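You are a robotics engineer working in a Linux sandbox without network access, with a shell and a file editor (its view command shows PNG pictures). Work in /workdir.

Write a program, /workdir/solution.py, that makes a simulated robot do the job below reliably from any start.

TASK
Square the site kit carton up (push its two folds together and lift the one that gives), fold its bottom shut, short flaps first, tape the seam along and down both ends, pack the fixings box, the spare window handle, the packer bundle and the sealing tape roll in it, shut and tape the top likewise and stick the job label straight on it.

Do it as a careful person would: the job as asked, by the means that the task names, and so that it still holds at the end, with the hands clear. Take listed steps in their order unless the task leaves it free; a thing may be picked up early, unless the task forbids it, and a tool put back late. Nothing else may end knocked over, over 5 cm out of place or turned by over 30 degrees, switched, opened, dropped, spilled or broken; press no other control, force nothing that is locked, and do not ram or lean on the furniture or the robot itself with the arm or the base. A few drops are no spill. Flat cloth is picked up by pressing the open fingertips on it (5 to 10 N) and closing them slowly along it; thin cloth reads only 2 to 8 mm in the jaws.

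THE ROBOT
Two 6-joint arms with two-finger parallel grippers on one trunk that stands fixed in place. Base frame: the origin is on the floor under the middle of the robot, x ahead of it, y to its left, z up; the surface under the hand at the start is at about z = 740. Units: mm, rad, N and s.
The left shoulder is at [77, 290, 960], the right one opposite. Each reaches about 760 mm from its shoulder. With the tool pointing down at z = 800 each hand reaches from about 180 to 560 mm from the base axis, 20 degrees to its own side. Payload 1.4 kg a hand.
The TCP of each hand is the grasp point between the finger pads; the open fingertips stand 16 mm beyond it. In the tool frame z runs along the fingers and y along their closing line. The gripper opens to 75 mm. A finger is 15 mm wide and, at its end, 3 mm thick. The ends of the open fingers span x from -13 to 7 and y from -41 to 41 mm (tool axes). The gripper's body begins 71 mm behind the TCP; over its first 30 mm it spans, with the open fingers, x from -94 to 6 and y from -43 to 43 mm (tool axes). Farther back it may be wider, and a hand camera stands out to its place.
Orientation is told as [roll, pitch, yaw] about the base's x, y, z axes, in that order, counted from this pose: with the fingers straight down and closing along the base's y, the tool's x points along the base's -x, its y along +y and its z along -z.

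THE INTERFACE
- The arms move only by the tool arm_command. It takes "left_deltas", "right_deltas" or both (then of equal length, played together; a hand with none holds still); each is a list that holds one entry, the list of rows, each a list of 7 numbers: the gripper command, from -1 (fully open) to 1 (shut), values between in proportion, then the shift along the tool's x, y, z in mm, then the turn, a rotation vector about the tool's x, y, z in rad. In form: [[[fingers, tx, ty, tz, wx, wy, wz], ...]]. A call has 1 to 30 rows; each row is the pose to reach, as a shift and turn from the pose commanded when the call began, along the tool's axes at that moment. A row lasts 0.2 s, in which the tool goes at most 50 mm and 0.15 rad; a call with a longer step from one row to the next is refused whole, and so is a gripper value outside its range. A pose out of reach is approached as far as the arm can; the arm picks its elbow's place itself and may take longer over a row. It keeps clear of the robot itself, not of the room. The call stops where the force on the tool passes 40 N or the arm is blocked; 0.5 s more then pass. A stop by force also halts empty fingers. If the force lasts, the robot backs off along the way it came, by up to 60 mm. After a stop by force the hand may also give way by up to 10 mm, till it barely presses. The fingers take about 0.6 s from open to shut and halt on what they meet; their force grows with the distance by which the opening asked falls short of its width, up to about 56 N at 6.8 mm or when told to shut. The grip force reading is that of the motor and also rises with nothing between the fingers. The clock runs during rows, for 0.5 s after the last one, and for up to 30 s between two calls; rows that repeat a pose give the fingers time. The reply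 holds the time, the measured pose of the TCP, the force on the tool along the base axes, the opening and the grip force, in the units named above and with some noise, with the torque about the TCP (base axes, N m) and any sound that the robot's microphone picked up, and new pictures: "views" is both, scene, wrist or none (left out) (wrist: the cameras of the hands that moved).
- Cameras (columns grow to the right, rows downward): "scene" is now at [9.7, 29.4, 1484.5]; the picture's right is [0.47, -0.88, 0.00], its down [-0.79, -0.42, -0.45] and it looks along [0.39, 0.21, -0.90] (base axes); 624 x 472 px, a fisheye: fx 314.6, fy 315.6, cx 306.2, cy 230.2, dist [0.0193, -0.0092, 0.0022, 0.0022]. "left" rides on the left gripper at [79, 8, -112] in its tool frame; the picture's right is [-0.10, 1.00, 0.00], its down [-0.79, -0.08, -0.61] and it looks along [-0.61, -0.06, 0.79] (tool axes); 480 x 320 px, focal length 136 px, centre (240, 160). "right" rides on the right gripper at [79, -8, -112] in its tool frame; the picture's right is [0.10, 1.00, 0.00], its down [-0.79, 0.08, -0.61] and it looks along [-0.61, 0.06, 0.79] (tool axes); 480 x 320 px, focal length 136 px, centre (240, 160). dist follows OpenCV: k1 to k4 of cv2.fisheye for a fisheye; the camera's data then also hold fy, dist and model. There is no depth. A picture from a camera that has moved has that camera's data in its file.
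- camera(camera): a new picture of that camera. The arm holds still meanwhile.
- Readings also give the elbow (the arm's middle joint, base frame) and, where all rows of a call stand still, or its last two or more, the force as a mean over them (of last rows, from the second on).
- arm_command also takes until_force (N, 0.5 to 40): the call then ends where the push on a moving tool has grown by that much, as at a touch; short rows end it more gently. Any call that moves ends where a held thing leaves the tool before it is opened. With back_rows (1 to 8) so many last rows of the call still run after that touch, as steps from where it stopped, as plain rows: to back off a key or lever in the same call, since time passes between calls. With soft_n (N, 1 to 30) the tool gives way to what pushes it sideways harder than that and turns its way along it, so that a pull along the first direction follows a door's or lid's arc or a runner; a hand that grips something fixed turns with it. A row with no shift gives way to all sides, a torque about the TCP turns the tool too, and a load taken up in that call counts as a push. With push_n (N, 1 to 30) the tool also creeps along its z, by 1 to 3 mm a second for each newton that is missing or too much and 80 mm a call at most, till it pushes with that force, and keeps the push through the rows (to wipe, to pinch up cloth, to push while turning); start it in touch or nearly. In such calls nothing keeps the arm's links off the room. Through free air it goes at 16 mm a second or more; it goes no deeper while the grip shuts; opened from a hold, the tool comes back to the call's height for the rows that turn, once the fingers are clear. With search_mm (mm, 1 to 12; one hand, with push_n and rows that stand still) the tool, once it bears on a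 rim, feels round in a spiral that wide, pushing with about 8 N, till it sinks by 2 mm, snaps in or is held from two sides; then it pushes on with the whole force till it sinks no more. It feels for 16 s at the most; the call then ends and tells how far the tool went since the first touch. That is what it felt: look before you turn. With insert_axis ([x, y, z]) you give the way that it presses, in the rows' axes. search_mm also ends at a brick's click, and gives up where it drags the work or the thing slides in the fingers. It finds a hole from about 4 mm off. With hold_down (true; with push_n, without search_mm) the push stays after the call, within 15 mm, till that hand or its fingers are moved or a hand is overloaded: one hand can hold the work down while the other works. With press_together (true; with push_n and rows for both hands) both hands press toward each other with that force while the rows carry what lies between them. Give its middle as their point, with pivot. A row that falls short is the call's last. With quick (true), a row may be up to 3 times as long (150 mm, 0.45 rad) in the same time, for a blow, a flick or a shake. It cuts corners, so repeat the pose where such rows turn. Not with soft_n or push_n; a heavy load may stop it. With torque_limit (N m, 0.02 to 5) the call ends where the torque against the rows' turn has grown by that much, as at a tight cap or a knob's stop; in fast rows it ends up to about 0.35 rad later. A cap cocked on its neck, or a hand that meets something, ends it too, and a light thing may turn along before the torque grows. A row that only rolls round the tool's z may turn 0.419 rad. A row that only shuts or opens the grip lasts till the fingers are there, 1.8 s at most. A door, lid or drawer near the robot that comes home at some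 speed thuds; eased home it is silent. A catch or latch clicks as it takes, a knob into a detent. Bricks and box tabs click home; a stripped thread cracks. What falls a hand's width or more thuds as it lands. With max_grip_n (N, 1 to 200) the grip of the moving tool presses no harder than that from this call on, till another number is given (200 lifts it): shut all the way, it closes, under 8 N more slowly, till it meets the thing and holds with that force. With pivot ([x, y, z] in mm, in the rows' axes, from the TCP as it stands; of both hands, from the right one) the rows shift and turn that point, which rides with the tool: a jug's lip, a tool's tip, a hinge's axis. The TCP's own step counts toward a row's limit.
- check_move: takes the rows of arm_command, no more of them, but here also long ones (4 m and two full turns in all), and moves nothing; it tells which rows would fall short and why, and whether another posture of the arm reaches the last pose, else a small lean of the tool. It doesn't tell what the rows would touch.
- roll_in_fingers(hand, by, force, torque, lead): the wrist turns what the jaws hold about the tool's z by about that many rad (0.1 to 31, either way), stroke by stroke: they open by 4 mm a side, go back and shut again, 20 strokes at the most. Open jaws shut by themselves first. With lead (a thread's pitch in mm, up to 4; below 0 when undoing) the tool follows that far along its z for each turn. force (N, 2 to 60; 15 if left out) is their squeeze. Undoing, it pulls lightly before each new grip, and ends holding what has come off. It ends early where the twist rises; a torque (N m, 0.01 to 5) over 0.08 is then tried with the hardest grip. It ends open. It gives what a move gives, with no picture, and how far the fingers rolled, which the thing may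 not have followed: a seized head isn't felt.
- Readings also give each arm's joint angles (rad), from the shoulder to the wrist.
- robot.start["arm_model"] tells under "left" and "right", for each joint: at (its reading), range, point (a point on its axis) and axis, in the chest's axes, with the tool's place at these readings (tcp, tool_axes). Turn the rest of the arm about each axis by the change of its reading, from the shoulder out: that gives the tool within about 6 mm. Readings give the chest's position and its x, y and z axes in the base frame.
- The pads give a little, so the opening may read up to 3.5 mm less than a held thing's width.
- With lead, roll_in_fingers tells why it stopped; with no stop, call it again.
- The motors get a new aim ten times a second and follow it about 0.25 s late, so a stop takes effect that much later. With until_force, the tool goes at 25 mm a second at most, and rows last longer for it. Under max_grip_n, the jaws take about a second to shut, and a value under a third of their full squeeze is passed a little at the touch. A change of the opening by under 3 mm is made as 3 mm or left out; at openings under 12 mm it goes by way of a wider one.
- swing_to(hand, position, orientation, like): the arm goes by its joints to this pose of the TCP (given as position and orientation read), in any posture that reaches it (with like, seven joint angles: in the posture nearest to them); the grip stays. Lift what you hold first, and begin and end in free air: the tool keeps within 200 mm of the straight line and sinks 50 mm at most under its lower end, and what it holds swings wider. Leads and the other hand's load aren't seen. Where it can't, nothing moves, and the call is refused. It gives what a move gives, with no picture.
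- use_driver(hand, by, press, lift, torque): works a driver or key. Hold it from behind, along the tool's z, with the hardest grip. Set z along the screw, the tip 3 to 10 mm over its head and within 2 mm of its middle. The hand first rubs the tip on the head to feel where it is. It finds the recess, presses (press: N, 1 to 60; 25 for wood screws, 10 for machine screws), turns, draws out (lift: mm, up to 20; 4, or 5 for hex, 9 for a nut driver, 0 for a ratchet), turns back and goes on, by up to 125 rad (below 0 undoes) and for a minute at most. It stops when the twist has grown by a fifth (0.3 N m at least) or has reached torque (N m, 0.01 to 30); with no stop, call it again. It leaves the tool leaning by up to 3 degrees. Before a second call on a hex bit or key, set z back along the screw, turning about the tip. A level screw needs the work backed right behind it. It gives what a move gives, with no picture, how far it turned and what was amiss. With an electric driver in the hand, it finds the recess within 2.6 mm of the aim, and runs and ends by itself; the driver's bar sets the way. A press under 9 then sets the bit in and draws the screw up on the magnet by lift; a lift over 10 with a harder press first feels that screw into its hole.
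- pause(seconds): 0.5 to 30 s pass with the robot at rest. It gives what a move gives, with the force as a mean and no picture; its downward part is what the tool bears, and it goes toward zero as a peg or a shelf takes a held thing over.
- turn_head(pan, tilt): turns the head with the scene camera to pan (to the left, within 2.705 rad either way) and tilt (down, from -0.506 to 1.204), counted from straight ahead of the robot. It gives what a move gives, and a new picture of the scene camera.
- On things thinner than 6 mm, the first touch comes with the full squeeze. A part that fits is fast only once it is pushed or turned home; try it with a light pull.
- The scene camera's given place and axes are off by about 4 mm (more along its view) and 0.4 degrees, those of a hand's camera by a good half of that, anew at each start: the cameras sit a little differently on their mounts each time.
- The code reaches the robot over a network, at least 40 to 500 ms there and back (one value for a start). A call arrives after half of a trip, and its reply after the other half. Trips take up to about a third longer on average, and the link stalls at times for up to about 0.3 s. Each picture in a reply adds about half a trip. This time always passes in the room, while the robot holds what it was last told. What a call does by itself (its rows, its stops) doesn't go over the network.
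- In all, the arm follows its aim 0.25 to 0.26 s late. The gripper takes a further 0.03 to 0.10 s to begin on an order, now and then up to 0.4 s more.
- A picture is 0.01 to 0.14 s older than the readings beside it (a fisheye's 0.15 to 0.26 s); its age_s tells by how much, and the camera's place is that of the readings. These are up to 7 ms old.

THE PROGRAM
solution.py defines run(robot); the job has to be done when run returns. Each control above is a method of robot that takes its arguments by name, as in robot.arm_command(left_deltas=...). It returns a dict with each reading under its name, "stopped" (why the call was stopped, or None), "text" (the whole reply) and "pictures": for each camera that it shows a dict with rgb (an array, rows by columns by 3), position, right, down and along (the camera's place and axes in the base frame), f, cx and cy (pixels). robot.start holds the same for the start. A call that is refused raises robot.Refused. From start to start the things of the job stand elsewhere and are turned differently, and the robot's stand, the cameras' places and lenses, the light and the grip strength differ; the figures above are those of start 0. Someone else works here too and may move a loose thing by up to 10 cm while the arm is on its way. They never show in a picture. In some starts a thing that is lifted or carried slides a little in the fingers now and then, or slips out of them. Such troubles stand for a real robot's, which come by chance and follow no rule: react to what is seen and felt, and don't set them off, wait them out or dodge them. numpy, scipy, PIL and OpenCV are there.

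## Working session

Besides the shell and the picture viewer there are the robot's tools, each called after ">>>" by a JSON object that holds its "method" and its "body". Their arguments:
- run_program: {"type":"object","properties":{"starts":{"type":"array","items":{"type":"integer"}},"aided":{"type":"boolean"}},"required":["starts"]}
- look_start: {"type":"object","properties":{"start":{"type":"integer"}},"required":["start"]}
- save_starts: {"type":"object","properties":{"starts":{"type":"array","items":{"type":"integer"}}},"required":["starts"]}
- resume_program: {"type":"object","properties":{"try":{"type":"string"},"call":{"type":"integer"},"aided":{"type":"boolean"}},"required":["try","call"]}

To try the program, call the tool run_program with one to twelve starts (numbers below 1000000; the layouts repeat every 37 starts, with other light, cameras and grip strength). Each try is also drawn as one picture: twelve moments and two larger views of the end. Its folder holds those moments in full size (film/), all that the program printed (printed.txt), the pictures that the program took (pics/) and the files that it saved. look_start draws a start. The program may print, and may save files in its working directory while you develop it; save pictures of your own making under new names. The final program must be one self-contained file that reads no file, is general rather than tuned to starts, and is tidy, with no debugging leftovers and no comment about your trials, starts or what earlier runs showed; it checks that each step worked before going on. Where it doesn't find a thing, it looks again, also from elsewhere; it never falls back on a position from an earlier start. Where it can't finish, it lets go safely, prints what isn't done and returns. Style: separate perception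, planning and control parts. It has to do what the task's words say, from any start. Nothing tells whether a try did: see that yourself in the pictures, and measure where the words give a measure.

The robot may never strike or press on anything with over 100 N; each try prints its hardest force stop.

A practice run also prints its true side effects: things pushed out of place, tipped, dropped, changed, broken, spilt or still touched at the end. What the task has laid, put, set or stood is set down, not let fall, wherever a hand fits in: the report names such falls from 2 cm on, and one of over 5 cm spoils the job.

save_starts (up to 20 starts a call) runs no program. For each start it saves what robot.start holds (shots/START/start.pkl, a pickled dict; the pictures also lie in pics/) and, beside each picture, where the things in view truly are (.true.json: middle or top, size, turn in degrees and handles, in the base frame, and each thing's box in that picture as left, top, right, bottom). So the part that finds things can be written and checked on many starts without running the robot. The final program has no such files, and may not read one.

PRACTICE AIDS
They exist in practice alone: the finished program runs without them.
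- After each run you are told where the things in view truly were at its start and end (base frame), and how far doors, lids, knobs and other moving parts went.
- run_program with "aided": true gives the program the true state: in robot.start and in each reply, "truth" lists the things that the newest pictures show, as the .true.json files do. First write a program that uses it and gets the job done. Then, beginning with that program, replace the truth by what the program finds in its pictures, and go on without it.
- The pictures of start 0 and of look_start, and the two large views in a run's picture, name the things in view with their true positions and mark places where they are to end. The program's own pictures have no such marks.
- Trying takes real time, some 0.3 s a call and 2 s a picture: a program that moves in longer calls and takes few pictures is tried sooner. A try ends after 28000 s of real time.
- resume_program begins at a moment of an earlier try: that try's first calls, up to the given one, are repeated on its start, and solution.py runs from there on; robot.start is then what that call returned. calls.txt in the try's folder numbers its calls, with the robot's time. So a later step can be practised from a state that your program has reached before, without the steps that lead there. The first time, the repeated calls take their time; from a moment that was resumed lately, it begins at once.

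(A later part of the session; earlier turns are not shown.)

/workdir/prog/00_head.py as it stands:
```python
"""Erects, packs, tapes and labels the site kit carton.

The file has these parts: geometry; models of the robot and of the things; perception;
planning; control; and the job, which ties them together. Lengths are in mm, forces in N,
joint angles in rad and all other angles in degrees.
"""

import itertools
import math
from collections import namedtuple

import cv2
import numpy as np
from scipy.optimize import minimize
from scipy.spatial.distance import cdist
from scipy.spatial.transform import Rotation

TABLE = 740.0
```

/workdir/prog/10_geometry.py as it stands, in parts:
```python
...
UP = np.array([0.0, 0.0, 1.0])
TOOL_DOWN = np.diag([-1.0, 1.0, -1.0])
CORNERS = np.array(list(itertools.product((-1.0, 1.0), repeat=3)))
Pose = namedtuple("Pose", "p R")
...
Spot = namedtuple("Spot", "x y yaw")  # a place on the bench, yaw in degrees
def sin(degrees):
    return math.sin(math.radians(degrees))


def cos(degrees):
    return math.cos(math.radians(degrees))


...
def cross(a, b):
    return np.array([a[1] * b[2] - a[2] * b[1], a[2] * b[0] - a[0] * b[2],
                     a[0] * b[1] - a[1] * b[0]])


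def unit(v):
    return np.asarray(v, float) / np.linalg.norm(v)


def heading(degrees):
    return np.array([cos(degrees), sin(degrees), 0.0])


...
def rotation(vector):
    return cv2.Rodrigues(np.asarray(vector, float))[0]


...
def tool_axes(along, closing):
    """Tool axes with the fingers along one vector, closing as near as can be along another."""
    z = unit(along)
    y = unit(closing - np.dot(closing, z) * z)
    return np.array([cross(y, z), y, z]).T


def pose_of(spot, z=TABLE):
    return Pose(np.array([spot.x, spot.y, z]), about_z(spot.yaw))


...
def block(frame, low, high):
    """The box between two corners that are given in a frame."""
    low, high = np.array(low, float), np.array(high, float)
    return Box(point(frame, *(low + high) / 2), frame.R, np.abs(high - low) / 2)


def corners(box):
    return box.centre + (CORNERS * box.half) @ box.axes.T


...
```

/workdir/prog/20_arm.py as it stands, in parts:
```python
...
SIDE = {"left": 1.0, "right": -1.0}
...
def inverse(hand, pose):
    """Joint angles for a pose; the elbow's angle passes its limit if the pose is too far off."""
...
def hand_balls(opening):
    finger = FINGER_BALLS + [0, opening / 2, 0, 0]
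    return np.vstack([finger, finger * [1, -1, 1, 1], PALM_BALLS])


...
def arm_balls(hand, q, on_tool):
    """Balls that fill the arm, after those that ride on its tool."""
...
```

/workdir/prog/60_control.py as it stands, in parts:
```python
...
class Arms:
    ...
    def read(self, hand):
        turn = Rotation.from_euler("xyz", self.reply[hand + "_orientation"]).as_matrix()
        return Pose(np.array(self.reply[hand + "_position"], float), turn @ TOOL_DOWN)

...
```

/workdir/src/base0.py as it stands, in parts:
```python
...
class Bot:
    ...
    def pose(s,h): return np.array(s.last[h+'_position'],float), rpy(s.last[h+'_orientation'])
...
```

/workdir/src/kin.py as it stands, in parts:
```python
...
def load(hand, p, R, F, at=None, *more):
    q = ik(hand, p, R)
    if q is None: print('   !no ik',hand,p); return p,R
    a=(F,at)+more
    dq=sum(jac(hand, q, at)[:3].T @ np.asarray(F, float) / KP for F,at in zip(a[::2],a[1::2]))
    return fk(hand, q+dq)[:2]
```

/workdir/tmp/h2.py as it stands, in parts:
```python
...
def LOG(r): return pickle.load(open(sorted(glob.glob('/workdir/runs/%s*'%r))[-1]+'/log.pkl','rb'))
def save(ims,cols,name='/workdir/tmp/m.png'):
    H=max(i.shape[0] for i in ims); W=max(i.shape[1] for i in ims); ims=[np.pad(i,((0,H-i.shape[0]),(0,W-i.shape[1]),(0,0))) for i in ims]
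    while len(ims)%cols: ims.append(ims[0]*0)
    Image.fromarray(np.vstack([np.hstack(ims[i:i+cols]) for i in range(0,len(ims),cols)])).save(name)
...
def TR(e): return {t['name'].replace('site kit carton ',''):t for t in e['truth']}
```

View /workdir/tmp/m.png

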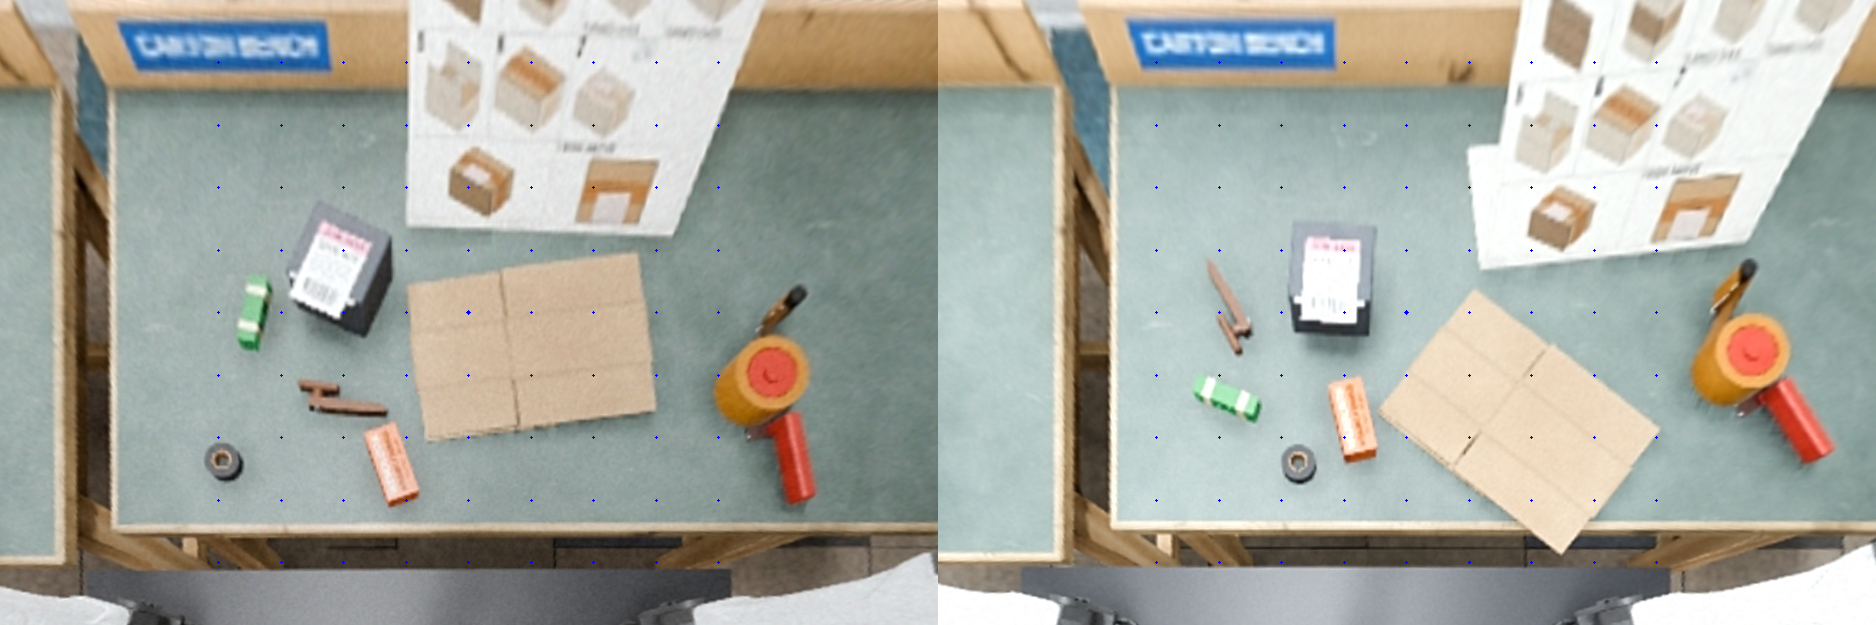

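```bash
cd /workdir; cat > prog/30_things.py <<'E'
# --------------------------------------------------------------------------------------
# Models of the things
# --------------------------------------------------------------------------------------

Solid = namedtuple("Solid", "colour points")  # convex
Kind = namedtuple("Kind", "name build period")  # build(*angles) gives its solids

LENGTH, WIDTH, HEIGHT, FLAP, CARD = 220.0, 150.0, 96.0, 74.5, 3.5
SHORT_HINGE = 44.0  # above the middle of the walls
FEEDER_HEIGHT = 75.0
LABEL_LENGTH, LABEL_WIDTH = 114.0, 76.0


def prism(colour, outline, low, high):
    return Solid(colour, np.array([(x, y, z) for x, y in outline for z in (low, high)], float))


def cuboid(colour, xs, ys, zs):
    return prism(colour, list(itertools.product(xs, ys)), *zs)


def drum(colour, x, y, radius, zs):
    outline = [(x + radius * cos(a), y + radius * sin(a)) for a in range(0, 360, 20)]
    return prism(colour, outline, *zs)


def rigid(name, period, *solids):
    return Kind(name, lambda: solids, period)


def folds(angle):
    """The four folds of the lying carton, from the one that stays to the one that gives."""
    rise = WIDTH * np.array([cos(angle), 0.0, sin(angle)])
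    stays, below = np.array([-LENGTH / 2, 0, CARD]), np.array([LENGTH / 2, 0, CARD])
    return stays, stays + rise, below, below + rise


def lying_carton(angle):
    outward = np.array([(-1, 0, -1), (-1, 0, 1), (1, 0, -1), (1, 0, 1)]) * [sin(angle), 0, 1] * CARD
    return [Solid("warm", np.array([fold + (0, end * (HEIGHT / 2 + FLAP), 0)
                                    for fold in folds(angle) + outward for end in (-1, 1)]))]


def flap_axes(end, angle):
    """Along a flap and out of its outer face; the flap stands on the wall that faces `end`."""
    return cos(angle) * UP - sin(angle) * end, cos(angle) * end + sin(angle) * UP


def standing_carton(middle, *angles):
    """Walls with their middle at that height; flaps on the +x, -x, +y and -y wall."""
    x, y = LENGTH / 2 + CARD, WIDTH / 2 + CARD
    solids = [cuboid("warm", (-x, x), (-y, y), (0, middle + HEIGHT / 2))]
    for facing, angle in zip((0, 180, 90, 270), angles):
        end, across = heading(facing), heading(facing + 90)
        out, up, wide = ((LENGTH / 2, SHORT_HINGE, WIDTH / 2 - 2) if facing % 180 == 0
                         else (WIDTH / 2, HEIGHT / 2, LENGTH / 2))
        along, face = flap_axes(end, angle)
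        hinge = out * end + (middle + up) * UP
        solids.append(Solid("warm", hinge + (CORNERS + (1, 0, 1))
                            @ np.array([FLAP / 2 * along, wide * across, CARD / 2 * face])))
    return solids


WALL_MIDDLE = {"upside down": HEIGHT / 2 + FLAP + 1.5, "upright": HEIGHT / 2 + CARD}
LYING = Kind("carton", lying_carton, 360)
UPSIDE_DOWN = Kind("carton", functools.partial(standing_carton, WALL_MIDDLE["upside down"]), 180)
UPRIGHT = Kind("carton", functools.partial(standing_carton, WALL_MIDDLE["upright"]), 180)

FIXINGS = rigid("fixings box", 180, cuboid("warm", (-55, 55), (-25, 25), (0, 32)))
HANDLE = rigid("window handle", 360,
               cuboid("warm", (-71, -7), (10, 20), (0, 18)),
               cuboid("warm", (-46, -31), (-6, 10), (2, 16)),
               prism("warm", [(-48, -5), (-47, -19), (60, -11), (71, -5), (58, 1)], 0, 18))
BUNDLE = rigid("packer bundle", 180, cuboid("green", (-50, 50), (-14.5, 14.5), (0, 24)))
ROLL = rigid("sealing tape roll", 0, drum("dark", 0, 0, 27, (0, 20)))
GUN = rigid("tape gun", 360,
            cuboid("red", (-153, -28), (-28, -5), (4, 52)),
            drum("warm", 31.5, 7, 55, (5, 55)),
            drum("dark", 141.5, -50.5, 12, (4, 56)))
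FEEDER = rigid("label feeder", 360,
               cuboid("dark", (-30, 84), (-60, 60), (0, FEEDER_HEIGHT - 1)),
               cuboid("white", (-LABEL_LENGTH / 2, LABEL_LENGTH / 2),
                      (-LABEL_WIDTH / 2, LABEL_WIDTH / 2), (FEEDER_HEIGHT - 1, FEEDER_HEIGHT)))
LEAFLET = rigid("leaflet", 360,
                cuboid("white", (-96, 96), (-210, 210), (0, 3)),
                Solid("white", np.array([(x + thick, y, z) for x, z in ((-96, 0), (40, 265))
                                         for y in (-210, 210) for thick in (0, 4)], float)))
BENCH_DEPTH, BENCH_WIDTH = 695.0, 1380.0
BENCH = rigid("bench", 180, cuboid("bench", (0, BENCH_DEPTH), (-BENCH_WIDTH, 0), (-0.1, 0)))


class Thing(namedtuple("Thing", "kind spot angles", defaults=[()])):
    """A thing at its place on the bench, with the angles of its folds if it has any."""

    @property
    def frame(self):
        return pose_of(self.spot)

    def solids(self):
        p, R = self.frame
        return [Solid(colour, p + points @ R.T) for colour, points in self.kind.build(*self.angles)]

    def boxes(self):
        return [block(self.frame, points.min(0), points.max(0))
                for _, points in self.kind.build(*self.angles)]

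    def moved(self, spot):
        return self._replace(spot=spot)
E
sed -i 's/^import itertools/import functools\nimport itertools/' prog/00_head.py
cat > prog/40_camera.py <<'E'
# --------------------------------------------------------------------------------------
# Perception
# --------------------------------------------------------------------------------------

class Camera:
    """A pinhole or fisheye camera at a place in the base frame."""

    def __init__(self, pose, focal, centre, distortion=None):
        self.pose, self.focal, self.centre = pose, np.array(focal, float), np.array(centre, float)
        self.distortion = distortion

    @classmethod
    def of(cls, picture):
        axes = np.array([picture["right"], picture["down"], picture["along"]], float).T
        u, _, v = np.linalg.svd(axes)
        return cls(Pose(np.array(picture["position"], float), u @ v),
                   (picture["f"], picture.get("fy", picture["f"])), (picture["cx"], picture["cy"]),
                   picture["dist"] if picture.get("model") == "fisheye" else None)

    def at(self, pose):
        return Camera(pose, self.focal, self.centre, self.distortion)

    def project(self, points):
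        local = (points - self.pose.p) @ self.pose.R
        if self.distortion is None:
            return local[..., :2] / np.maximum(local[..., 2:], 1e-3) * self.focal + self.centre
        r = np.maximum(np.linalg.norm(local[..., :2], axis=-1, keepdims=True), 1e-9)
        angle = np.arctan2(r, local[..., 2:])
        bent = angle * np.polyval([*self.distortion[::-1], 1.0], angle ** 2)
        return local[..., :2] * bent / r * self.focal + self.centre


def ramp(value, low, high):
    return np.clip((value - low) / (high - low), 0.0, 1.0)


def sample(image, pixels):
    flat = np.clip(pixels, -1e4, 1e4).astype(np.float32).reshape(-1, pixels.shape[-2], 2)
    values = cv2.remap(image, flat, None, cv2.INTER_LINEAR, borderMode=cv2.BORDER_REPLICATE)
    return values.reshape(pixels.shape[:-1] + image.shape[2:])


def level_grid(xs, ys, z):
    x, y = np.meshgrid(xs, ys, indexing="ij")
    return np.stack([x, y, np.full(x.shape, z)], axis=-1)


class Picture:
    """A picture, its camera, the balls that stand for the arms, and how well each pixel
    matches each of the colours that things have, judged against the bench's own green."""

    def __init__(self, rgb, camera, arms, tint=None):
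        self.rgb = cv2.GaussianBlur(np.asarray(rgb, np.float32), (0, 0), 0.6)
        self.camera, self.arms = camera, arms
        self.tint = self.bench_tint(tint)
        r, g, b = np.moveaxis(self.rgb / self.tint, 2, 0)
        self.light = (r + g + b) / 3
        dim = np.clip(self.light, 0.25, 1.0)
        warm, purple = (r - b) / (0.4 + 0.6 * dim), (r + b - 2 * g) / dim
        self.colours = {
            "warm": ramp(warm, 0.05, 0.21),
            "red": ramp((r - g) / (0.4 + 0.6 * dim), 0.25, 0.6),
            "green": ramp(-purple * dim, 0.05, 0.25) * ramp(g - r, 0.0, 0.06),
            "dark": ramp(3.5 * purple - self.light, -0.65, -0.25) * ramp(warm, 0.25, 0.12)
            * ramp(self.light, 1.12, 0.98),
            "white": ramp(self.light, 0.88, 1.12) * ramp(purple, 0.01, 0.07) * ramp(warm, 0.2, 0.12),
            "bench": ramp(np.maximum(np.abs(warm) / 1.4, np.abs(purple)), 0.11, 0.04)
            * ramp(self.light, 0.3, 0.5)}

    def bench_tint(self, otherwise):
        """The commonest greenish colour where the bench is."""
        points = level_grid(np.arange(300, 760, 8), np.arange(-760, 400, 8), TABLE).reshape(-1, 3)
        points = points[self.shows(points)]
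        if len(points) > 100:
            seen = sample(self.rgb, self.camera.project(points)) + 1
            hue = np.log(seen[:, [0, 2]] / seen[:, 1:2])
            likely = (hue[:, 0] < 0.04) & (hue.sum(1) < -0.02) & (hue[:, 0] > -0.3) & (seen[:, 1] > 60)
            if likely.sum() > 100:
                seen, hue = seen[likely], hue[likely]
                tried = hue[::len(hue) // 100]
                common = tried[(cdist(tried, hue) < 0.025).sum(1).argmax()]
                return np.median(seen[np.linalg.norm(hue - common, axis=1) < 0.04], axis=0)
        return np.median(self.rgb, axis=(0, 1)) + 1 if otherwise is None else otherwise

    def shows(self, points):
        """Which points are in the picture and not behind an arm."""
        pixels = self.camera.project(points)
        inside = np.all((pixels > 3) & (pixels < np.array(self.rgb.shape[1::-1]) - 4), axis=-1)
        rays, centres = points - self.camera.pose.p, self.arms[:, :3] - self.camera.pose.p
        far = np.linalg.norm(rays, axis=-1, keepdims=True)
        along = np.clip((rays / far) @ centres.T, 0, far)
        squared = (centres ** 2).sum(1) - along * (2 * (rays / far) @ centres.T - along)
        return inside & np.all(squared > (self.arms[:, 3] + 6) ** 2, axis=-1)


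class Outline:
    """Points along the outline of some solids as a picture shows them, each between two corners."""

    def __init__(self, picture, solids, others=()):
        eye = picture.camera.pose.p
        points = np.vstack([solid.points for solid in solids])
        towards = unit(np.mean([unit(p - eye) for p in points], axis=0))
        axes = tool_axes(towards, picture.camera.pose.R[:, 1] + picture.camera.pose.R[:, 0] / 3)

        def flat(places):
            local = (places - eye) @ axes
            return (local[:, :2] / np.maximum(local[:, 2:], 1.0)).astype(np.float32)

        shapes = list(solids) + [s for s in others if np.all((s.points - eye) @ towards > 10)]
        hulls = [cv2.convexHull(flat(s.points), returnPoints=False)[:, 0] for s in shapes]
        firsts = np.cumsum([0] + [len(solid.points) for solid in solids])
        rows = []
        for k, (solid, hull) in enumerate(zip(solids, hulls)):
            for i, j in zip(hull + firsts[k], np.roll(hull, -1) + firsts[k]):
                seen = np.linalg.norm(cross(unit(points[i] - eye), unit(points[j] - eye)))
                count = int(seen * picture.camera.focal[0] / 2.5 + 0.7)
                rows += [(k, i, j, (n + 0.5) / count) for n in range(count)]
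        rows = np.array(rows).reshape(-1, 4)
        self.solid, self.start, self.end = rows[:, :3].T.astype(int)
        self.share = rows[:, 3:]
        places = self.places(solids)
        keep = picture.shows(places)
        far = [np.linalg.norm(s.points.mean(0) - eye) for s in shapes]
        for k, (shape, hull) in enumerate(zip(shapes, hulls)):
            alike = np.array([s.colour == shape.colour or s.colour != "white" and (
                k < len(solids) or far[k] < far[n]) for n, s in enumerate(solids)])
            keep &= ~(alike[self.solid] & (self.solid != k) & within(
                flat(shape.points)[hull], flat(places), 2 / picture.camera.focal[0]))
        self.solid, self.start, self.end, self.share = (
            part[keep] for part in (self.solid, self.start, self.end, self.share))

    def places(self, solids, further=0.0):
        points = np.vstack([solid.points for solid in solids])
        return points[self.start] + (points[self.end] - points[self.start]) * (self.share + further)


def within(polygon, points, margin):
    edges = np.roll(polygon, -1, axis=0) - polygon
    outward = edges[:, ::-1] * (1, -1) / np.maximum(np.linalg.norm(edges, axis=1)[:, None], 1e-9)
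    return np.all(points @ outward.T - (polygon * outward).sum(1) < margin, axis=1)


def find_edges(picture, outline, solids, camera, reach):
    """For each point of an outline: the outward normal, the pixel along it where the solid's
    colour ends, and whether it clearly does."""
    pixels = camera.project(outline.places(solids))
    along = camera.project(outline.places(solids, 0.01)) - pixels
    normals = along[:, ::-1] * (1, -1) / np.maximum(np.linalg.norm(along, axis=1)[:, None], 1e-9)
    steps = np.arange(-reach - 3, reach + 3.1, 0.5)
    lines = pixels[:, None] + normals[:, None] * steps[:, None]
    match = np.zeros(lines.shape[:2], np.float32)
    for k in set(outline.solid):
        mine = outline.solid == k
        match[mine] = sample(picture.colours[solids[k].colour], lines[mine])
    kernel = np.array([[1, 1, 1, 1, 1, 0.5, 0, -0.5, -1, -1, -1, -1, -1]], np.float32) / 5.5
    fall = cv2.filter2D(match, -1, kernel)
    best = (fall - 0.35 * (steps / (reach + 2)) ** 2)[:, 6:-6].argmax(axis=1) + 6
    rows = np.arange(len(best))
    around = match[rows[:, None], best[:, None] + np.arange(-4, 5)]
    slope = np.maximum(-np.diff(around, axis=1), 0) + 1e-6
    offset = steps[best] + slope @ np.arange(-1.75, 2, 0.5) / slope.sum(1)
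    return normals, pixels + normals * offset[:, None], fall[rows, best] > 0.35


Fit = namedtuple("Fit", "values support points")


def fit_outlines(views, guess, spread, reaches):
    """Adjusts values, which are known to about `spread`, until outlines lie on their edges.

    Each view is a picture, a function from the values to its camera and the solids, and the
    other solids about. The support is the share of outline points that end up on an edge.
    """
    guess, spread = np.array(guess, float), np.array(spread, float)
    values, misses, clear = guess.copy(), np.zeros(0), np.zeros(0, bool)
    for reach in reaches:
        slopes, misses, clear = [], [], []
        for picture, scene, others in views:
            camera, solids = scene(values)
            picture.camera = camera
            outline = Outline(picture, solids, others)
            if not len(outline.solid):
                continue
            normals, edges, found = find_edges(picture, outline, solids, camera, reach)
            offsets = []
            for change in (0, *np.diag(spread / 100)):
                camera, solids = scene(values + change)
                offsets.append(((camera.project(outline.places(solids)) - edges) * normals).sum(1))
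            slopes.append((np.array(offsets[1:]) - offsets[0]).T * 100)
            misses.append(offsets[0])
            clear.append(found)
        if not misses:
            return Fit(guess, 0.0, 0)
        slopes, misses, clear = np.vstack(slopes), np.hstack(misses), np.hstack(clear)
        step = np.zeros(len(values))
        for scale in np.geomspace(reach, max(reach / 5, 0.8), 5):
            weights = clear / (1 + ((misses + slopes @ step) / scale) ** 2) ** 2 / (4 + scale ** 2)
            step = np.linalg.solve((slopes.T * weights) @ slopes + np.eye(len(step)),
                                   (guess - values) / spread - (slopes.T * weights) @ misses)
        values, misses = values + step * spread, misses + slopes @ step
    return Fit(values, float(np.mean(clear & (np.abs(misses) < 1.6))), len(misses))


def solids_of(things):
    return [solid for thing in things for solid in thing.solids()]


def refine(pictures, thing, others, shift=12.0, turn=8.0, fold=8.0):
    """The thing where the pictures show it, from a fair guess, and how well it fits there."""
    def changed(values):
        return Thing(thing.kind, Spot(*values[:3]), tuple(values[3:]))

    def scene(camera):
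        return lambda values: (camera, changed(values).solids())

    fit = fit_outlines([(p, scene(p.camera), solids_of(others)) for p in pictures],
                       [*thing.spot, *thing.angles],
                       [shift, shift, turn if thing.kind.period else 1e-3] + [fold] * len(thing.angles),
                       (9, 6, 4, 3, 3))
    return changed(fit.values), fit


CELL = 4.0


def cast(solids, eye, z, origin, size):
    """Masks, by colour, of the shadows that solids throw from the eye onto a level grid."""
    masks = {}
    for colour, points in solids:
        shadow = eye[:2] + (points[:, :2] - eye[:2]) * (z - eye[2]) / (points[:, 2:] - eye[2])
        hull = cv2.convexHull(np.round((shadow - origin)[:, ::-1] * 16 / CELL).astype(np.int32))
        for mask in masks.values():
            cv2.fillConvexPoly(mask, hull, 0.0, shift=4)
        cv2.fillConvexPoly(masks.setdefault(colour, np.zeros(size, np.float32)), hull, 1.0, shift=4)
    return masks


def search(picture, thing, others, radius, yaws):
    """The likeliest place of a thing within a radius: its colours, with the bench around them."""
    eye = picture.camera.pose.p
    points = np.vstack([solid.points for solid in thing.solids()])
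    z, here = points[:, 2].mean(), np.array(thing.spot[:2])
    half = int((1.25 * np.linalg.norm(points[:, :2] - here, axis=1).max() + 30) / CELL)
    steps = np.arange(-half - int(radius / CELL), half + int(radius / CELL) + 1) * CELL
    grid = level_grid(here[0] + steps, here[1] + steps, z)
    taken = sum(cast(solids_of(others), eye, z, grid[0, 0, :2], grid.shape[:2]).values(),
                np.zeros(grid.shape[:2], np.float32))
    known = picture.shows(grid) & (cv2.dilate(taken, np.ones((3, 3))) == 0)
    pixels = picture.camera.project(grid)

    def seen(colour, otherwise):
        return np.where(known, sample(picture.colours[colour], pixels), otherwise).astype(np.float32)

    inside = {colour: seen(colour, 0.25) for colour, _ in thing.solids()}
    around = seen("bench", 0.6)
    best = (-1.0, None)
    for yaw in yaws:
        turned = thing.moved(thing.spot._replace(yaw=yaw))
        masks = cast(turned.solids(), eye, z, here - half * CELL, (2 * half + 1,) * 2)
        whole = sum(masks.values())
        ring = cv2.dilate(whole, np.ones((7, 7))) - cv2.dilate(whole, np.ones((3, 3)))
        score = cv2.matchTemplate(around, ring / ring.sum(), cv2.TM_CCORR)
        for colour, mask in masks.items():
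            score += 1.5 * cv2.matchTemplate(inside[colour], mask / whole.sum(), cv2.TM_CCORR)
        cell = np.array(np.unravel_index(score.argmax(), score.shape))
        if score.max() > best[0]:
            best = score.max(), Spot(*(here + (cell - int(radius / CELL)) * CELL), yaw)
    return thing.moved(best[1]), best[0] / 2.5
E
cat >> tmp/h2.py <<'E'
def balls_of(last):
    B=[]
    for h in SIDE:
        R=Rotation.from_euler('xyz',last[h+'_orientation']).as_matrix()@TOOL_DOWN
        B.append(arm_balls(h,inverse(h,Pose(np.array(last[h+'_position']),R)),hand_balls(last[h+'_opening'])))
    return np.vstack(B)
def PIC(e):
    cam=Camera.of(e['pic']); B=balls_of(e['last']); B=B[np.linalg.norm(B[:,:3]-cam.pose.p,axis=1)>B[:,3]+40]
    return Picture(e['pic']['rgb'],cam,B)
KINDS={'fixings box':FIXINGS,'spare window handle':HANDLE,'packer bundle':BUNDLE,'sealing tape roll':ROLL,'red tape gun':GUN,'job label':FEEDER,'leaflet':LEAFLET}
def true_things(T):
    o={}
    for n,k in KINDS.items():
        if n in T: t=T[n]; o[k.name]=Thing(k,Spot(*t['centre'][:2],t['yaw']+(90 if k in(FEEDER,LEAFLET) else 0)))
    if 'inside' in T: t=T['inside']; p=np.array(t['top'])+42*heading(t['yaw']+90); o['carton']=Thing(LYING,Spot(p[0],p[1],t['yaw']),(2.,))
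    return o
def draw(pic,things,S=2,box=None):
    im=cv2.resize(np.clip(pic.rgb,0,255).astype(np.uint8),None,fx=S,fy=S,interpolation=cv2.INTER_CUBIC)
    for t in things:
        so=t.solids(); o=Outline(pic,so,solids_of([u for u in things if u is not t and u.kind is not BENCH]))
        if not len(o.solid): continue
        n,e,ok=find_edges(pic,o,so,pic.camera,3); px=pic.camera.project(o.places(so)); ok&=np.linalg.norm(px-e,axis=1)<1.6
        for p,k in zip(px,ok): cv2.circle(im,tuple(((p+0.5)*S-0.5).round().astype(int)),1 if S>2 else 0,(0,0,255) if k else (255,0,0),-1)
    return im if box is None else im[box[1]*S:box[3]*S,box[0]*S:box[2]*S]
E
cat > tmp/p1.py <<'E'
exec(open('/workdir/tmp/h2.py').read())
ims=[]
for r in ('050_start41','050_start65'):
    L=LOG(r); T={}
    for e in L[:9]: T.update(TR(e))
    tt=true_things(T); pic=PIC(L[0]); found=[]
    for k,ang in ((LYING,(2.,)),(LEAFLET,()),(GUN,()),(FEEDER,()),(FIXINGS,()),(HANDLE,()),(BUNDLE,()),(ROLL,())):
        t0=time.time(); t=Thing(k,Spot(500,-150,0),ang)
        t,s=search(pic,t,found,600,np.arange(0,k.period or 1,10)); t,s2=search(pic,t,found,30,t.spot.yaw+np.arange(-10,11,5)); t1=time.time()
        t,f=refine([pic],t,found,fold=0.1); found.append(t)
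        print(k.name,'%.2f %.2f'%(s,s2),np.array(t.spot).round(1),(np.array(t.spot)-tt[k.name].spot).round(1) if k.name in tt else '','%.2f'%f.support,f.points,'t %.2f %.2f'%(t1-t0,time.time()-t1))
    b,f=refine([pic],Thing(BENCH,Spot(265,465,0)),found); print(b.spot,f.support)
    ims.append(draw(pic,found+[b],3,(100,40,600,330)))
save(ims,1)
E
python3 tmp/p1.py
```

```text
carton 0.93 0.93 [ 546.6 -269.4   98.1] [  19.9 -150.5  181.1] 0.66 151 t 2.12 0.01
leaflet 0.55 0.63 [ 839.6 -218.4   -3.1]  0.82 102 t 0.46 0.03
tape gun 0.76 0.80 [ 435.3 -554.    10.7] [ 2.3  2.  -1.3] 0.48 113 t 1.61 0.03
label feeder 0.70 0.75 [603.7 113.4 335.4] [  3.7   2.4 360.4] 0.38 115 t 0.47 0.01
fixings box 0.92 0.95 [344.3  22.7  23.5] [-1.7 -3.3  4.5] 0.54 52 t 0.37 0.04
window handle 0.90 0.92 [454.4 101.4 260.8] [  1.4  -1.6 358.8] 0.98 50 t 0.35 0.02
packer bundle 0.80 0.82 [587.8 240.3 167.6] [  1.8   1.3 180.6] 0.82 34 t 0.17 0.01
sealing tape roll 0.67 0.67 [ 104. -390.  -10.] [-251. -679.  -11.] 0.00 30 t 0.12 0.02
Spot(x=np.float64(263.8193610402104), y=np.float64(461.1414830408755), yaw=np.float64(0.1584834447087401)) 0.5988200589970502
carton 0.91 0.91 [ 467.7 -214.2  233.1] [  3.6  -3.4 361.1] 0.71 162 t 0.66 0.01
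leaflet 0.59 0.55 [ 786.7 -413.7  186.2]  0.39 156 t 0.53 0.01
tape gun 0.73 0.73 [ 474.4 -625.6   31.2] [ 4.4 -0.6 -1.8] 0.48 107 t 0.81 0.02
label feeder 0.73 0.74 [594.4  20.2  -1.7] [14.4 -0.8  2.3] 0.50 118 t 0.35 0.01
fixings box 0.94 0.96 [415.  -12.3  17.3] [ 3.  -1.3  4.3] 0.61 51 t 0.24 0.01
window handle 0.84 0.91 [604.3 187.   27.1] [12.3  0.  -0.9] 0.96 45 t 0.26 0.01
packer bundle 0.77 0.82 [455.6 185.4  69.1] [6.6 1.4 1.1] 0.85 39 t 0.28 0.03
sealing tape roll 0.71 0.72 [ -96.  -581.9  -10. ] [-444.  -654.9   83. ] 0.00 22 t 0.68 0.04
Spot(x=np.float64(267.0873202327106), y=np.float64(465.86272290384056), yaw=np.float64(0.03415935853800139)) 0.4481707317073171
```

View /workdir/tmp/m.png

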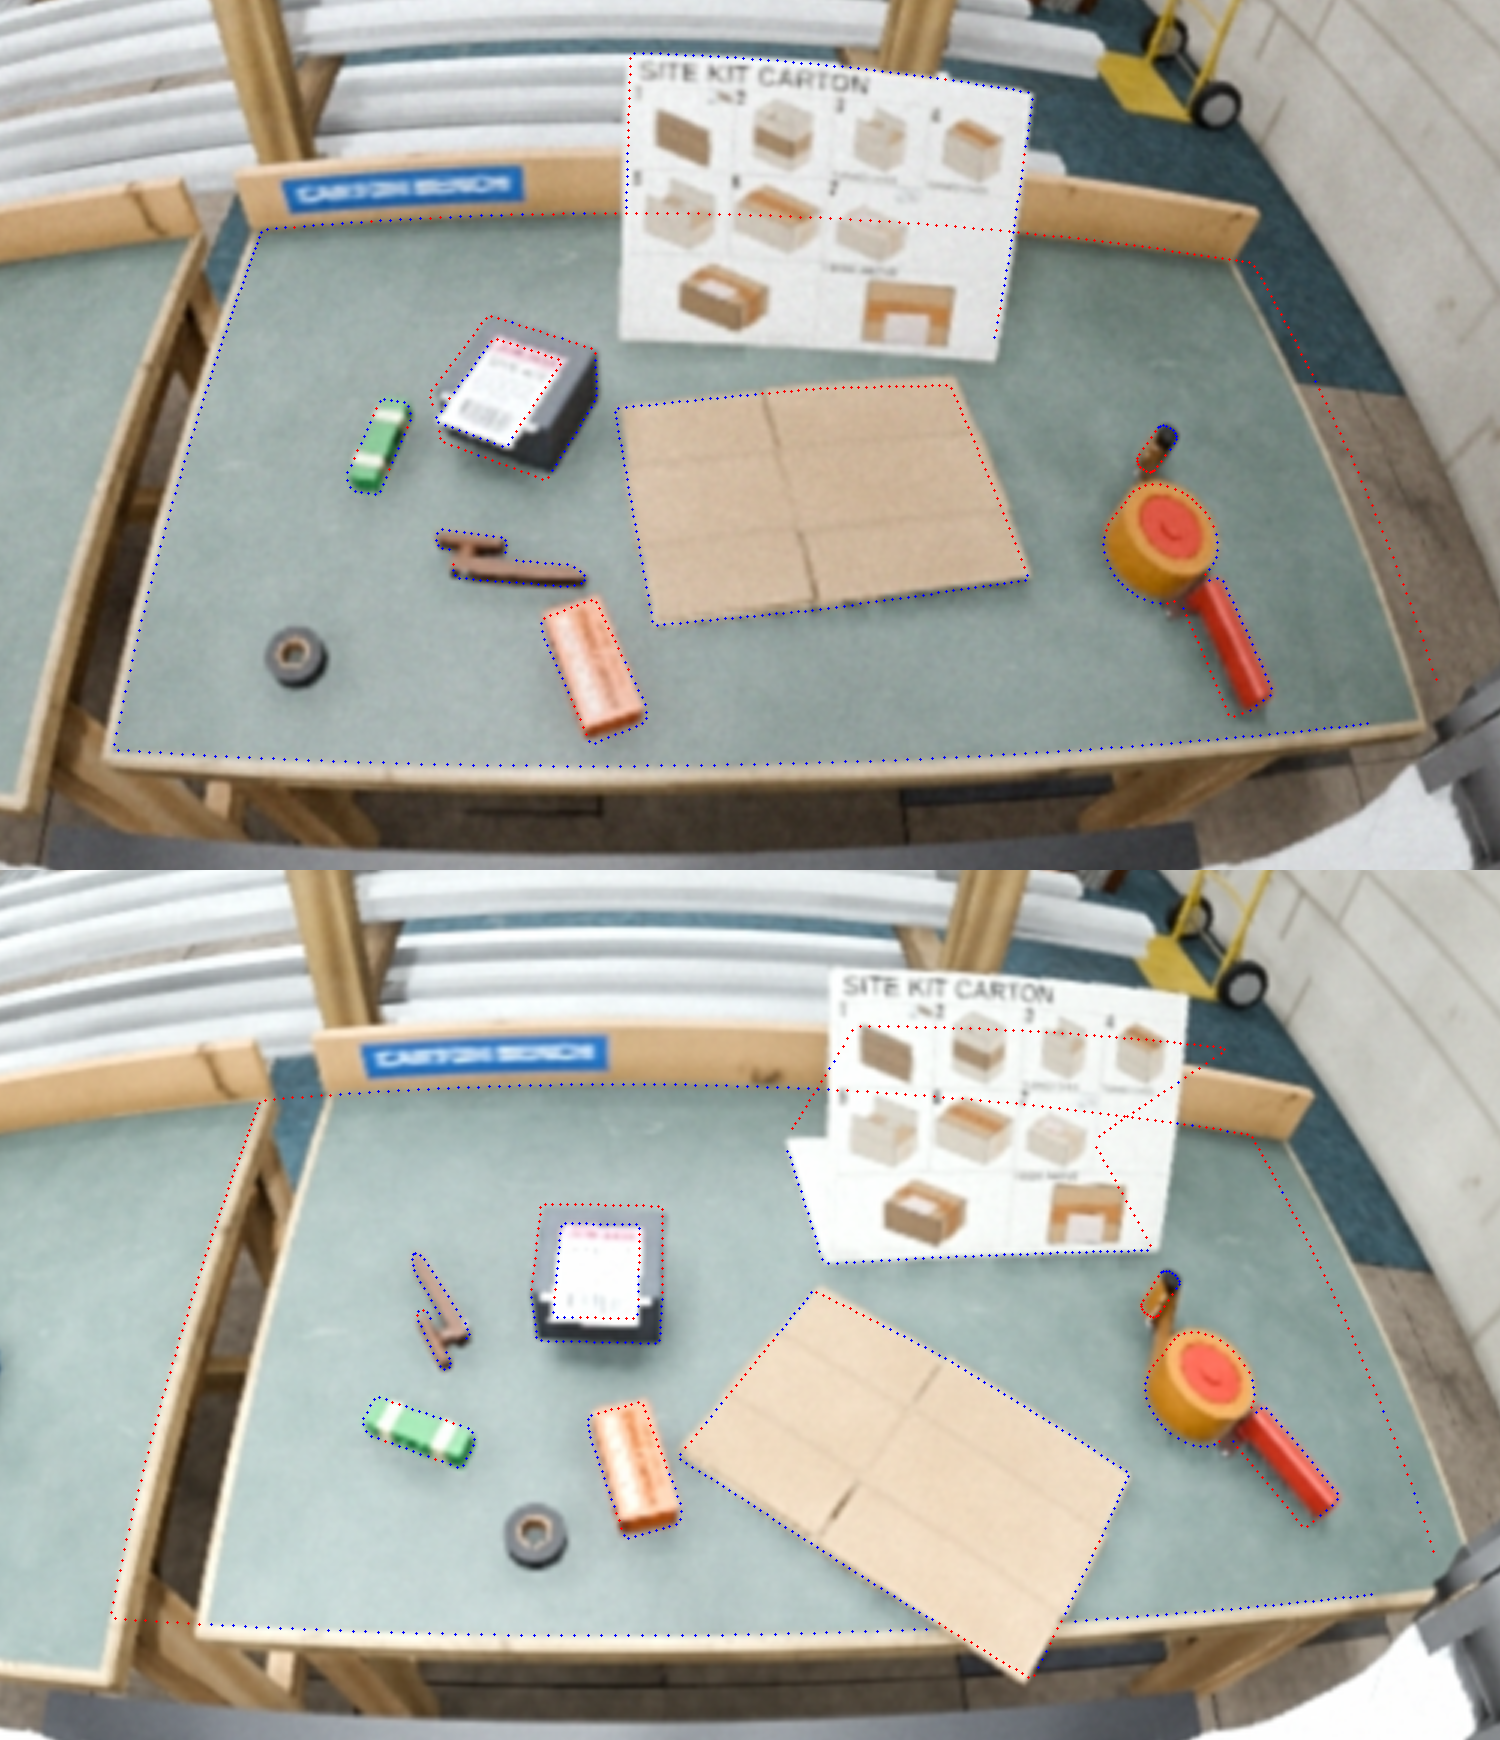

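```bash
cd /workdir; python3 - <<'E'
import re
s=open('prog/40_camera.py').read()
a=s.index('def ramp('); b=s.index('def sample(')
s=s[:a]+'''def ramp(value, low, high):
    return (value - low) / (high - low)


def least(*values):
    return functools.reduce(np.minimum, values)


'''+s[b:]
a=s.index('        self.colours = {'); b=s.index('    def bench_tint')
s=s[:a]+'''        self.colours = {  # 0 or less where it is not that colour, 1 or more where it surely is
            "warm": ramp(warm, 0.05, 0.19),
            "red": ramp((r - g) / (0.4 + 0.6 * dim), 0.25, 0.5),
            "green": least(ramp(-purple * dim, 0.05, 0.22), ramp(g - r, -0.02, 0.03)),
            "dark": least(ramp(4 * purple - self.light, -0.7, -0.35), ramp(warm, 0.25, 0.15),
                          ramp(self.light, 1.15, 1.02)),
            "white": least(ramp(self.light, 0.92, 1.12), ramp(purple, 0.0, 0.05),
                           ramp(warm, 0.2, 0.15)),
            "bench": least(ramp(np.abs(warm), 0.15, 0.06), ramp(np.abs(purple), 0.11, 0.04),
                           ramp(self.light, 0.3, 0.45))}

'''+s[b:]
a=s.index('    steps = np.arange(-reach - 3'); b=s.index('Fit = namedtuple')
s=s[:a]+'''    steps = np.arange(-reach - 4, reach + 4.1, 0.5)
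    lines = pixels[:, None] + normals[:, None] * steps[:, None]
    match = np.zeros(lines.shape[:2], np.float32)
    for k in set(outline.solid):
        mine = outline.solid == k
        match[mine] = sample(picture.colours[solids[k].colour], lines[mine])
    kernel = np.array([[1, 1, 1, 1, 1, 0.5, 0, -0.5, -1, -1, -1, -1, -1]], np.float32) / 5.5
    fall = cv2.filter2D(np.clip(match, 0, 1), -1, kernel)
    best = (fall - 0.35 * (steps / (reach + 2)) ** 2)[:, 8:-8].argmax(axis=1) + 8
    change = np.gradient(sample(picture.rgb, lines), axis=1)
    change = (change ** 2).sum(axis=2) + 8 * ((change - change.mean(2, keepdims=True)) ** 2).sum(axis=2)
    steep, offset = change * np.maximum(-np.gradient(match, axis=1), 0) + 1e-9, steps[best]
    for _ in range(2):
        weights = steep * (np.abs(steps - offset[:, None]) < 2.1)
        offset = weights @ steps / weights.sum(1)
    return normals, pixels + normals * offset[:, None], fall[np.arange(len(best)), best] > 0.35


'''+s[b:]
s=s.replace('''        return np.where(known, sample(picture.colours[colour], pixels), otherwise).astype(np.float32)''','''        match = np.clip(sample(picture.colours[colour], pixels), 0, 1)
        return np.where(known, match, otherwise).astype(np.float32)''')
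s=s.replace('def search(picture, thing, others, radius, yaws):','def search(picture, thing, others, bench, radius, yaws):')
s=s.replace('''    best = (-1.0, None)
''','''    off_bench = overhang(bench, grid[half:-half, half:-half]) > 0
    best = (-1.0, None)
''').replace('''        cell = np.array(np.unravel''','''        score[off_bench] = 0
        cell = np.array(np.unravel''')
s+='''

def find_bench(picture):
    """The bench by its front and left rim; its known size also sets the head camera right."""
    xs, ys = np.arange(100, 1100, CELL), np.arange(-1200, 760, CELL)
    green = np.clip(sample(picture.colours["bench"], picture.camera.project(level_grid(xs, ys, TABLE))),
                    0, 1)
    shape = np.full((int(BENCH_DEPTH / CELL) + 10, int(BENCH_WIDTH / CELL) + 10), -4.0, np.float32)
    shape[5:-5, 5:-5] = 1
    score = cv2.matchTemplate(green, shape, cv2.TM_CCORR)
    i, j = np.unravel_index(score.argmax(), score.shape)
    camera = picture.camera

    def scene(values):
        eye = Pose(camera.pose.p + values[3] * UP, rotation([*values[4:], 0]) @ camera.pose.R)
        return camera.at(eye), Thing(BENCH, Spot(*values[:3])).solids()

    guess = [xs[i + 5] + BENCH_DEPTH / 2, ys[j + 5] + BENCH_WIDTH / 2, 0, 0, 0, 0]
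    fit = fit_outlines([(picture, scene, [])], guess, [20, 20, 3, 7, 0.008, 0.008], (12, 8, 5, 3, 3))
    picture.camera = scene(fit.values)[0]
    return Thing(BENCH, Spot(*fit.values[:3])), fit
'''
open('prog/40_camera.py','w').write(s)
s=open('prog/30_things.py').read()
s=s.replace('695.0, 1380.0','695.0, 1330.0').replace('''cuboid("bench", (0, BENCH_DEPTH), (-BENCH_WIDTH, 0), (-0.1, 0)))''','''cuboid("bench", (-BENCH_DEPTH / 2, BENCH_DEPTH / 2),
                                   (-BENCH_WIDTH / 2, BENCH_WIDTH / 2), (-0.1, 0)))''').replace('(-28, -5), (4, 52)','(-28, -5), (14, 44)')
s+='''

def overhang(bench, points):
    """How far points lie beyond the bench's green top; below 0 inside it."""
    local = np.abs((points - bench.frame.p) @ bench.frame.R)
    return np.maximum(local[..., 0] - BENCH_DEPTH / 2, local[..., 1] - BENCH_WIDTH / 2)
'''
open('prog/30_things.py','w').write(s)
E
cat > tmp/p2.py <<'E'
exec(open('/workdir/tmp/h2.py').read())
# measure bench size with free size and the true things as anchors
for r in ('050_start41','050_start65'):
    L=LOG(r); T={}
    for e in L[:9]: T.update(TR(e))
    tt=true_things(T)
    for e in L[:3]:
        pic=PIC(e); cam=pic.camera; b,f=find_bench(pic)
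        def C(v): return cam.at(Pose(cam.pose.p+v[:3],rotation(v[3:6])@cam.pose.R))
        views=[(pic,lambda v:(C(v),[cuboid('bench',v[6:8],v[8:10],(739.9,740))]),[])]+[(pic,(lambda t:lambda v:(C(v),t.solids()))(t),[]) for t in tt.values()]
        g=[0]*6+[b.spot.x-347,b.spot.x+347,b.spot.y-665,b.spot.y+665]
        F=fit_outlines(views,g,[4,4,7,.008,.008,.008,20,20,20,20],(12,8,5,3,3,3)); v=F.values
        print(r,np.array(b.spot),f.values[3:]*[1,57,57],'%.2f'%f.support,'|',v[:3],v[3:6]*57,v[6:],v[7]-v[6],v[9]-v[8],'%.2f'%F.support)
E
python3 tmp/p2.py
```

```text
050_start41 [ 610.85 -201.8     0.16] [-1.68 -0.04 -0.02] 0.78 | [ 1.16  2.19 -0.96] [ 0.01  0.19 -0.14] [ 261.19  952.79 -863.66  464.21] 691.6015478528371 1327.8710588044419 0.84
050_start41 [ 608.59 -201.37    0.22] [-1.62  0.06  0.02] 0.81 | [ 1.66  2.17 -1.96] [ 0.14  0.09 -0.2 ] [ 261.03  954.54 -863.09  464.5 ] 693.5121082927351 1327.5939176367224 0.86
050_start41 [ 611.57 -200.63    0.1 ] [-1.38 -0.04 -0.04] 0.78 | [ 0.68  1.74 -0.44] [-0.03  0.19 -0.11] [ 261.27  952.63 -864.04  464.42] 691.3554788699357 1328.456262007722 0.84
050_start65 [612.21  47.86  -0.12] [1.06 0.19 0.16] 0.48 | [-0.35 -0.12 -4.15] [0.1  0.21 0.05] [ 261.8   951.28 -598.68  704.38] 689.4820890948135 1303.063763877286 0.71
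050_start65 [613.19  47.21  -0.14] [0.73 0.22 0.09] 0.53 | [-0.47 -0.22 -3.91] [0.11 0.2  0.06] [ 261.8   950.47 -617.92  703.22] 688.6695099811477 1321.1452123748986 0.73
050_start65 [612.6   45.33  -0.18] [0.26 0.23 0.13] 0.50 | [-0.17 -0.61 -4.62] [0.11 0.21 0.07] [ 261.86  951.1  -600.44  701.71] 689.2454720564197 1302.1515976999117 0.72
```

```bash
cd /workdir; python3 - <<'E'
s=open('prog/40_camera.py').read()
a=s.index('    xs, ys = np.arange(100, 1100, CELL)'); b=s.index('    camera = picture.camera\n\n    def scene(values):\n        eye')
s=s[:a]+'''    grid = level_grid(np.arange(100, 1100, CELL), np.arange(-900, 760, CELL), TABLE)
    green = sample(picture.colours["bench"], picture.camera.project(grid)) > 0.5
    _, regions = cv2.connectedComponents(cv2.morphologyEx(green.astype(np.uint8), cv2.MORPH_OPEN,
                                                          np.ones((4, 4))), connectivity=4)
    ahead = regions[np.abs(grid[..., 1]) < 250]
    top = grid[regions == np.bincount(ahead[ahead > 0], minlength=2).argmax()]
    front, left = np.percentile(top[:, 0], 1) - 5, np.percentile(top[:, 1], 99) + 8
'''+s[b:]
s=s.replace('[xs[i + 5] + BENCH_DEPTH / 2, ys[j + 5] + BENCH_WIDTH / 2, 0, 0, 0, 0]','[front + BENCH_DEPTH / 2, left - BENCH_WIDTH / 2, 0, 0, 0, 0]')
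open('prog/40_camera.py','w').write(s)
E
sed -i 's/695.0, 1330.0/691.0, 1329.0/' prog/30_things.py; python3 tmp/p2.py
cat > tmp/p3.py <<'E'
exec(open('/workdir/tmp/h2.py').read())
for n in range(37):
    s=pickle.load(open('shots/%d/start.pkl'%n,'rb')); pic=PIC(dict(pic=s['pictures']['scene'],last=s)); b,f=find_bench(pic)
    print(n,'front %.0f left %.0f yaw %.1f'%(b.spot.x-345,b.spot.y+664,b.spot.yaw),f.values[3:]*[1,57,57],'%.2f'%f.support,end=' | ' if n%2==0 else '\n')
E
python3 tmp/p3.py
```

```text
050_start41 [ 606.42 -203.02    0.17] [-1.37 -0.09  0.16] 0.78 | [ 1.21  2.2  -0.94] [ 0.01  0.19 -0.14] [ 261.17  952.66 -863.71  464.29] 691.4891249329276 1327.9995343658875 0.84
050_start41 [ 604.05 -202.34    0.25] [-1.39 -0.01  0.2 ] 0.81 | [ 1.71  2.2  -1.95] [ 0.13  0.09 -0.2 ] [ 261.03  954.44 -863.08  464.61] 693.4081158052356 1327.6903400221067 0.86
050_start41 [ 607.02 -201.82    0.12] [-1.1  -0.1   0.15] 0.78 | [ 0.7   1.8  -0.44] [-0.03  0.19 -0.11] [ 261.25  952.5  -863.99  464.4 ] 691.2565704454753 1328.3876896154175 0.84
050_start65 [ 608.51 -299.77   -0.11] [-3.92  0.17  0.12] 0.74 | [-0.23 -0.3  -4.39] [0.1  0.21 0.07] [ 261.79  950.79 -964.81  363.74] 689.0029758607905 1328.541732936679 0.81
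050_start65 [ 609.14 -300.14   -0.12] [-3.08  0.14  0.09] 0.72 | [-0.51 -0.25 -4.15] [0.1  0.19 0.07] [ 261.78  950.13 -963.29  363.43] 688.3476608291008 1326.7114677480747 0.80
050_start65 [ 607.99 -298.7    -0.18] [-3.57  0.23  0.15] 0.73 | [ 0.12 -1.17 -4.76] [0.13 0.23 0.11] [ 261.79  950.38 -976.62  363.63] 688.5898006698228 1340.2537677523167 0.82
0 front 260 left 466 yaw 0.3 [ 0.87 -0.01 -0.09] 0.69 | 1 front 208 left 517 yaw -0.1 [-5.44  0.28  0.12] 0.93
2 front 259 left 362 yaw -0.2 [-4.77  0.11  0.29] 0.80 | 3 front 314 left 504 yaw 0.0 [-3.45  0.16  0.23] 0.80
4 front 258 left 460 yaw -0.5 [-2.41 -0.07  0.04] 0.85 | 5 front 222 left 365 yaw 0.2 [-4.14  0.11  0.29] 0.78
6 front 309 left 418 yaw 0.1 [-0.78  0.02  0.04] 0.85 | 7 front 312 left 413 yaw 0.3 [-1.73  0.26  0.01] 0.69
8 front 260 left 329 yaw 0.1 [-3.35  0.33  0.07] 0.84 | 9 front 263 left 409 yaw 0.2 [ 0.93  0.04 -0.06] 0.79
10 front 313 left 470 yaw -0.0 [-0.66 -0.05  0.05] 0.82 | 11 front 363 left 359 yaw -0.1 [-2.57  0.09  0.19] 0.81
12 front 266 left 363 yaw 0.2 [ 1.42 -0.    0.03] 0.78 | 13 front 367 left 527 yaw 0.2 [ 2.29 -0.1  -0.13] 0.78
14 front 209 left 416 yaw 0.1 [-1.04  0.04  0.06] 0.82 | 15 front 367 left 417 yaw 0.5 [ 4.91  0.14 -0.61] 0.75
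16 front 265 left 419 yaw -0.3 [-1.23  0.18 -0.16] 0.85 | 17 front 366 left 466 yaw -0.1 [-4.87  0.1   0.26] 0.83
18 front 260 left 419 yaw 0.2 [-1.61  0.12  0.1 ] 0.71 | 19 front 213 left 467 yaw 0.1 [-1.22  0.12  0.12] 0.86
20 front 219 left 454 yaw -0.1 [-1.15  0.11 -0.07] 0.85 | 21 front 212 left 512 yaw -0.3 [ 1.13 -0.06 -0.04] 0.85
22 front 309 left 312 yaw -0.0 [-2.85 -0.08  0.36] 0.75 | 23 front 260 left 373 yaw -0.0 [-2.15  0.01  0.21] 0.67
24 front 267 left 414 yaw -0.1 [ 0.5   0.22 -0.12] 0.83 | 25 front 261 left 361 yaw 0.2 [-1.67  0.14  0.19] 0.83
26 front 213 left 360 yaw -0.0 [ 1.89 -0.05 -0.18] 0.71 | 27 front 258 left 312 yaw -0.5 [-1.08  0.03  0.03] 0.80
28 front 261 left 365 yaw 0.0 [ 0.75  0.01 -0.  ] 0.86 | 29 front 268 left 364 yaw -0.3 [-4.6   0.03  0.27] 0.82
30 front 311 left 473 yaw 0.4 [ 0.17 -0.04 -0.09] 0.82 | 31 front 222 left 364 yaw 0.2 [ 0.97  0.06 -0.12] 0.79
32 front 317 left 308 yaw 0.1 [ 0.07 -0.01  0.1 ] 0.72 | 33 front 359 left 355 yaw -0.5 [-2.36  0.38  0.01] 0.68
34 front 312 left 414 yaw -0.1 [-1.36  0.25  0.1 ] 0.72 | 35 front 210 left 370 yaw -0.1 [ 0.49  0.03 -0.06] 0.79
36 front 315 left 523 yaw 0.3 [-2.55  0.22 -0.2 ] 0.68 | 
```

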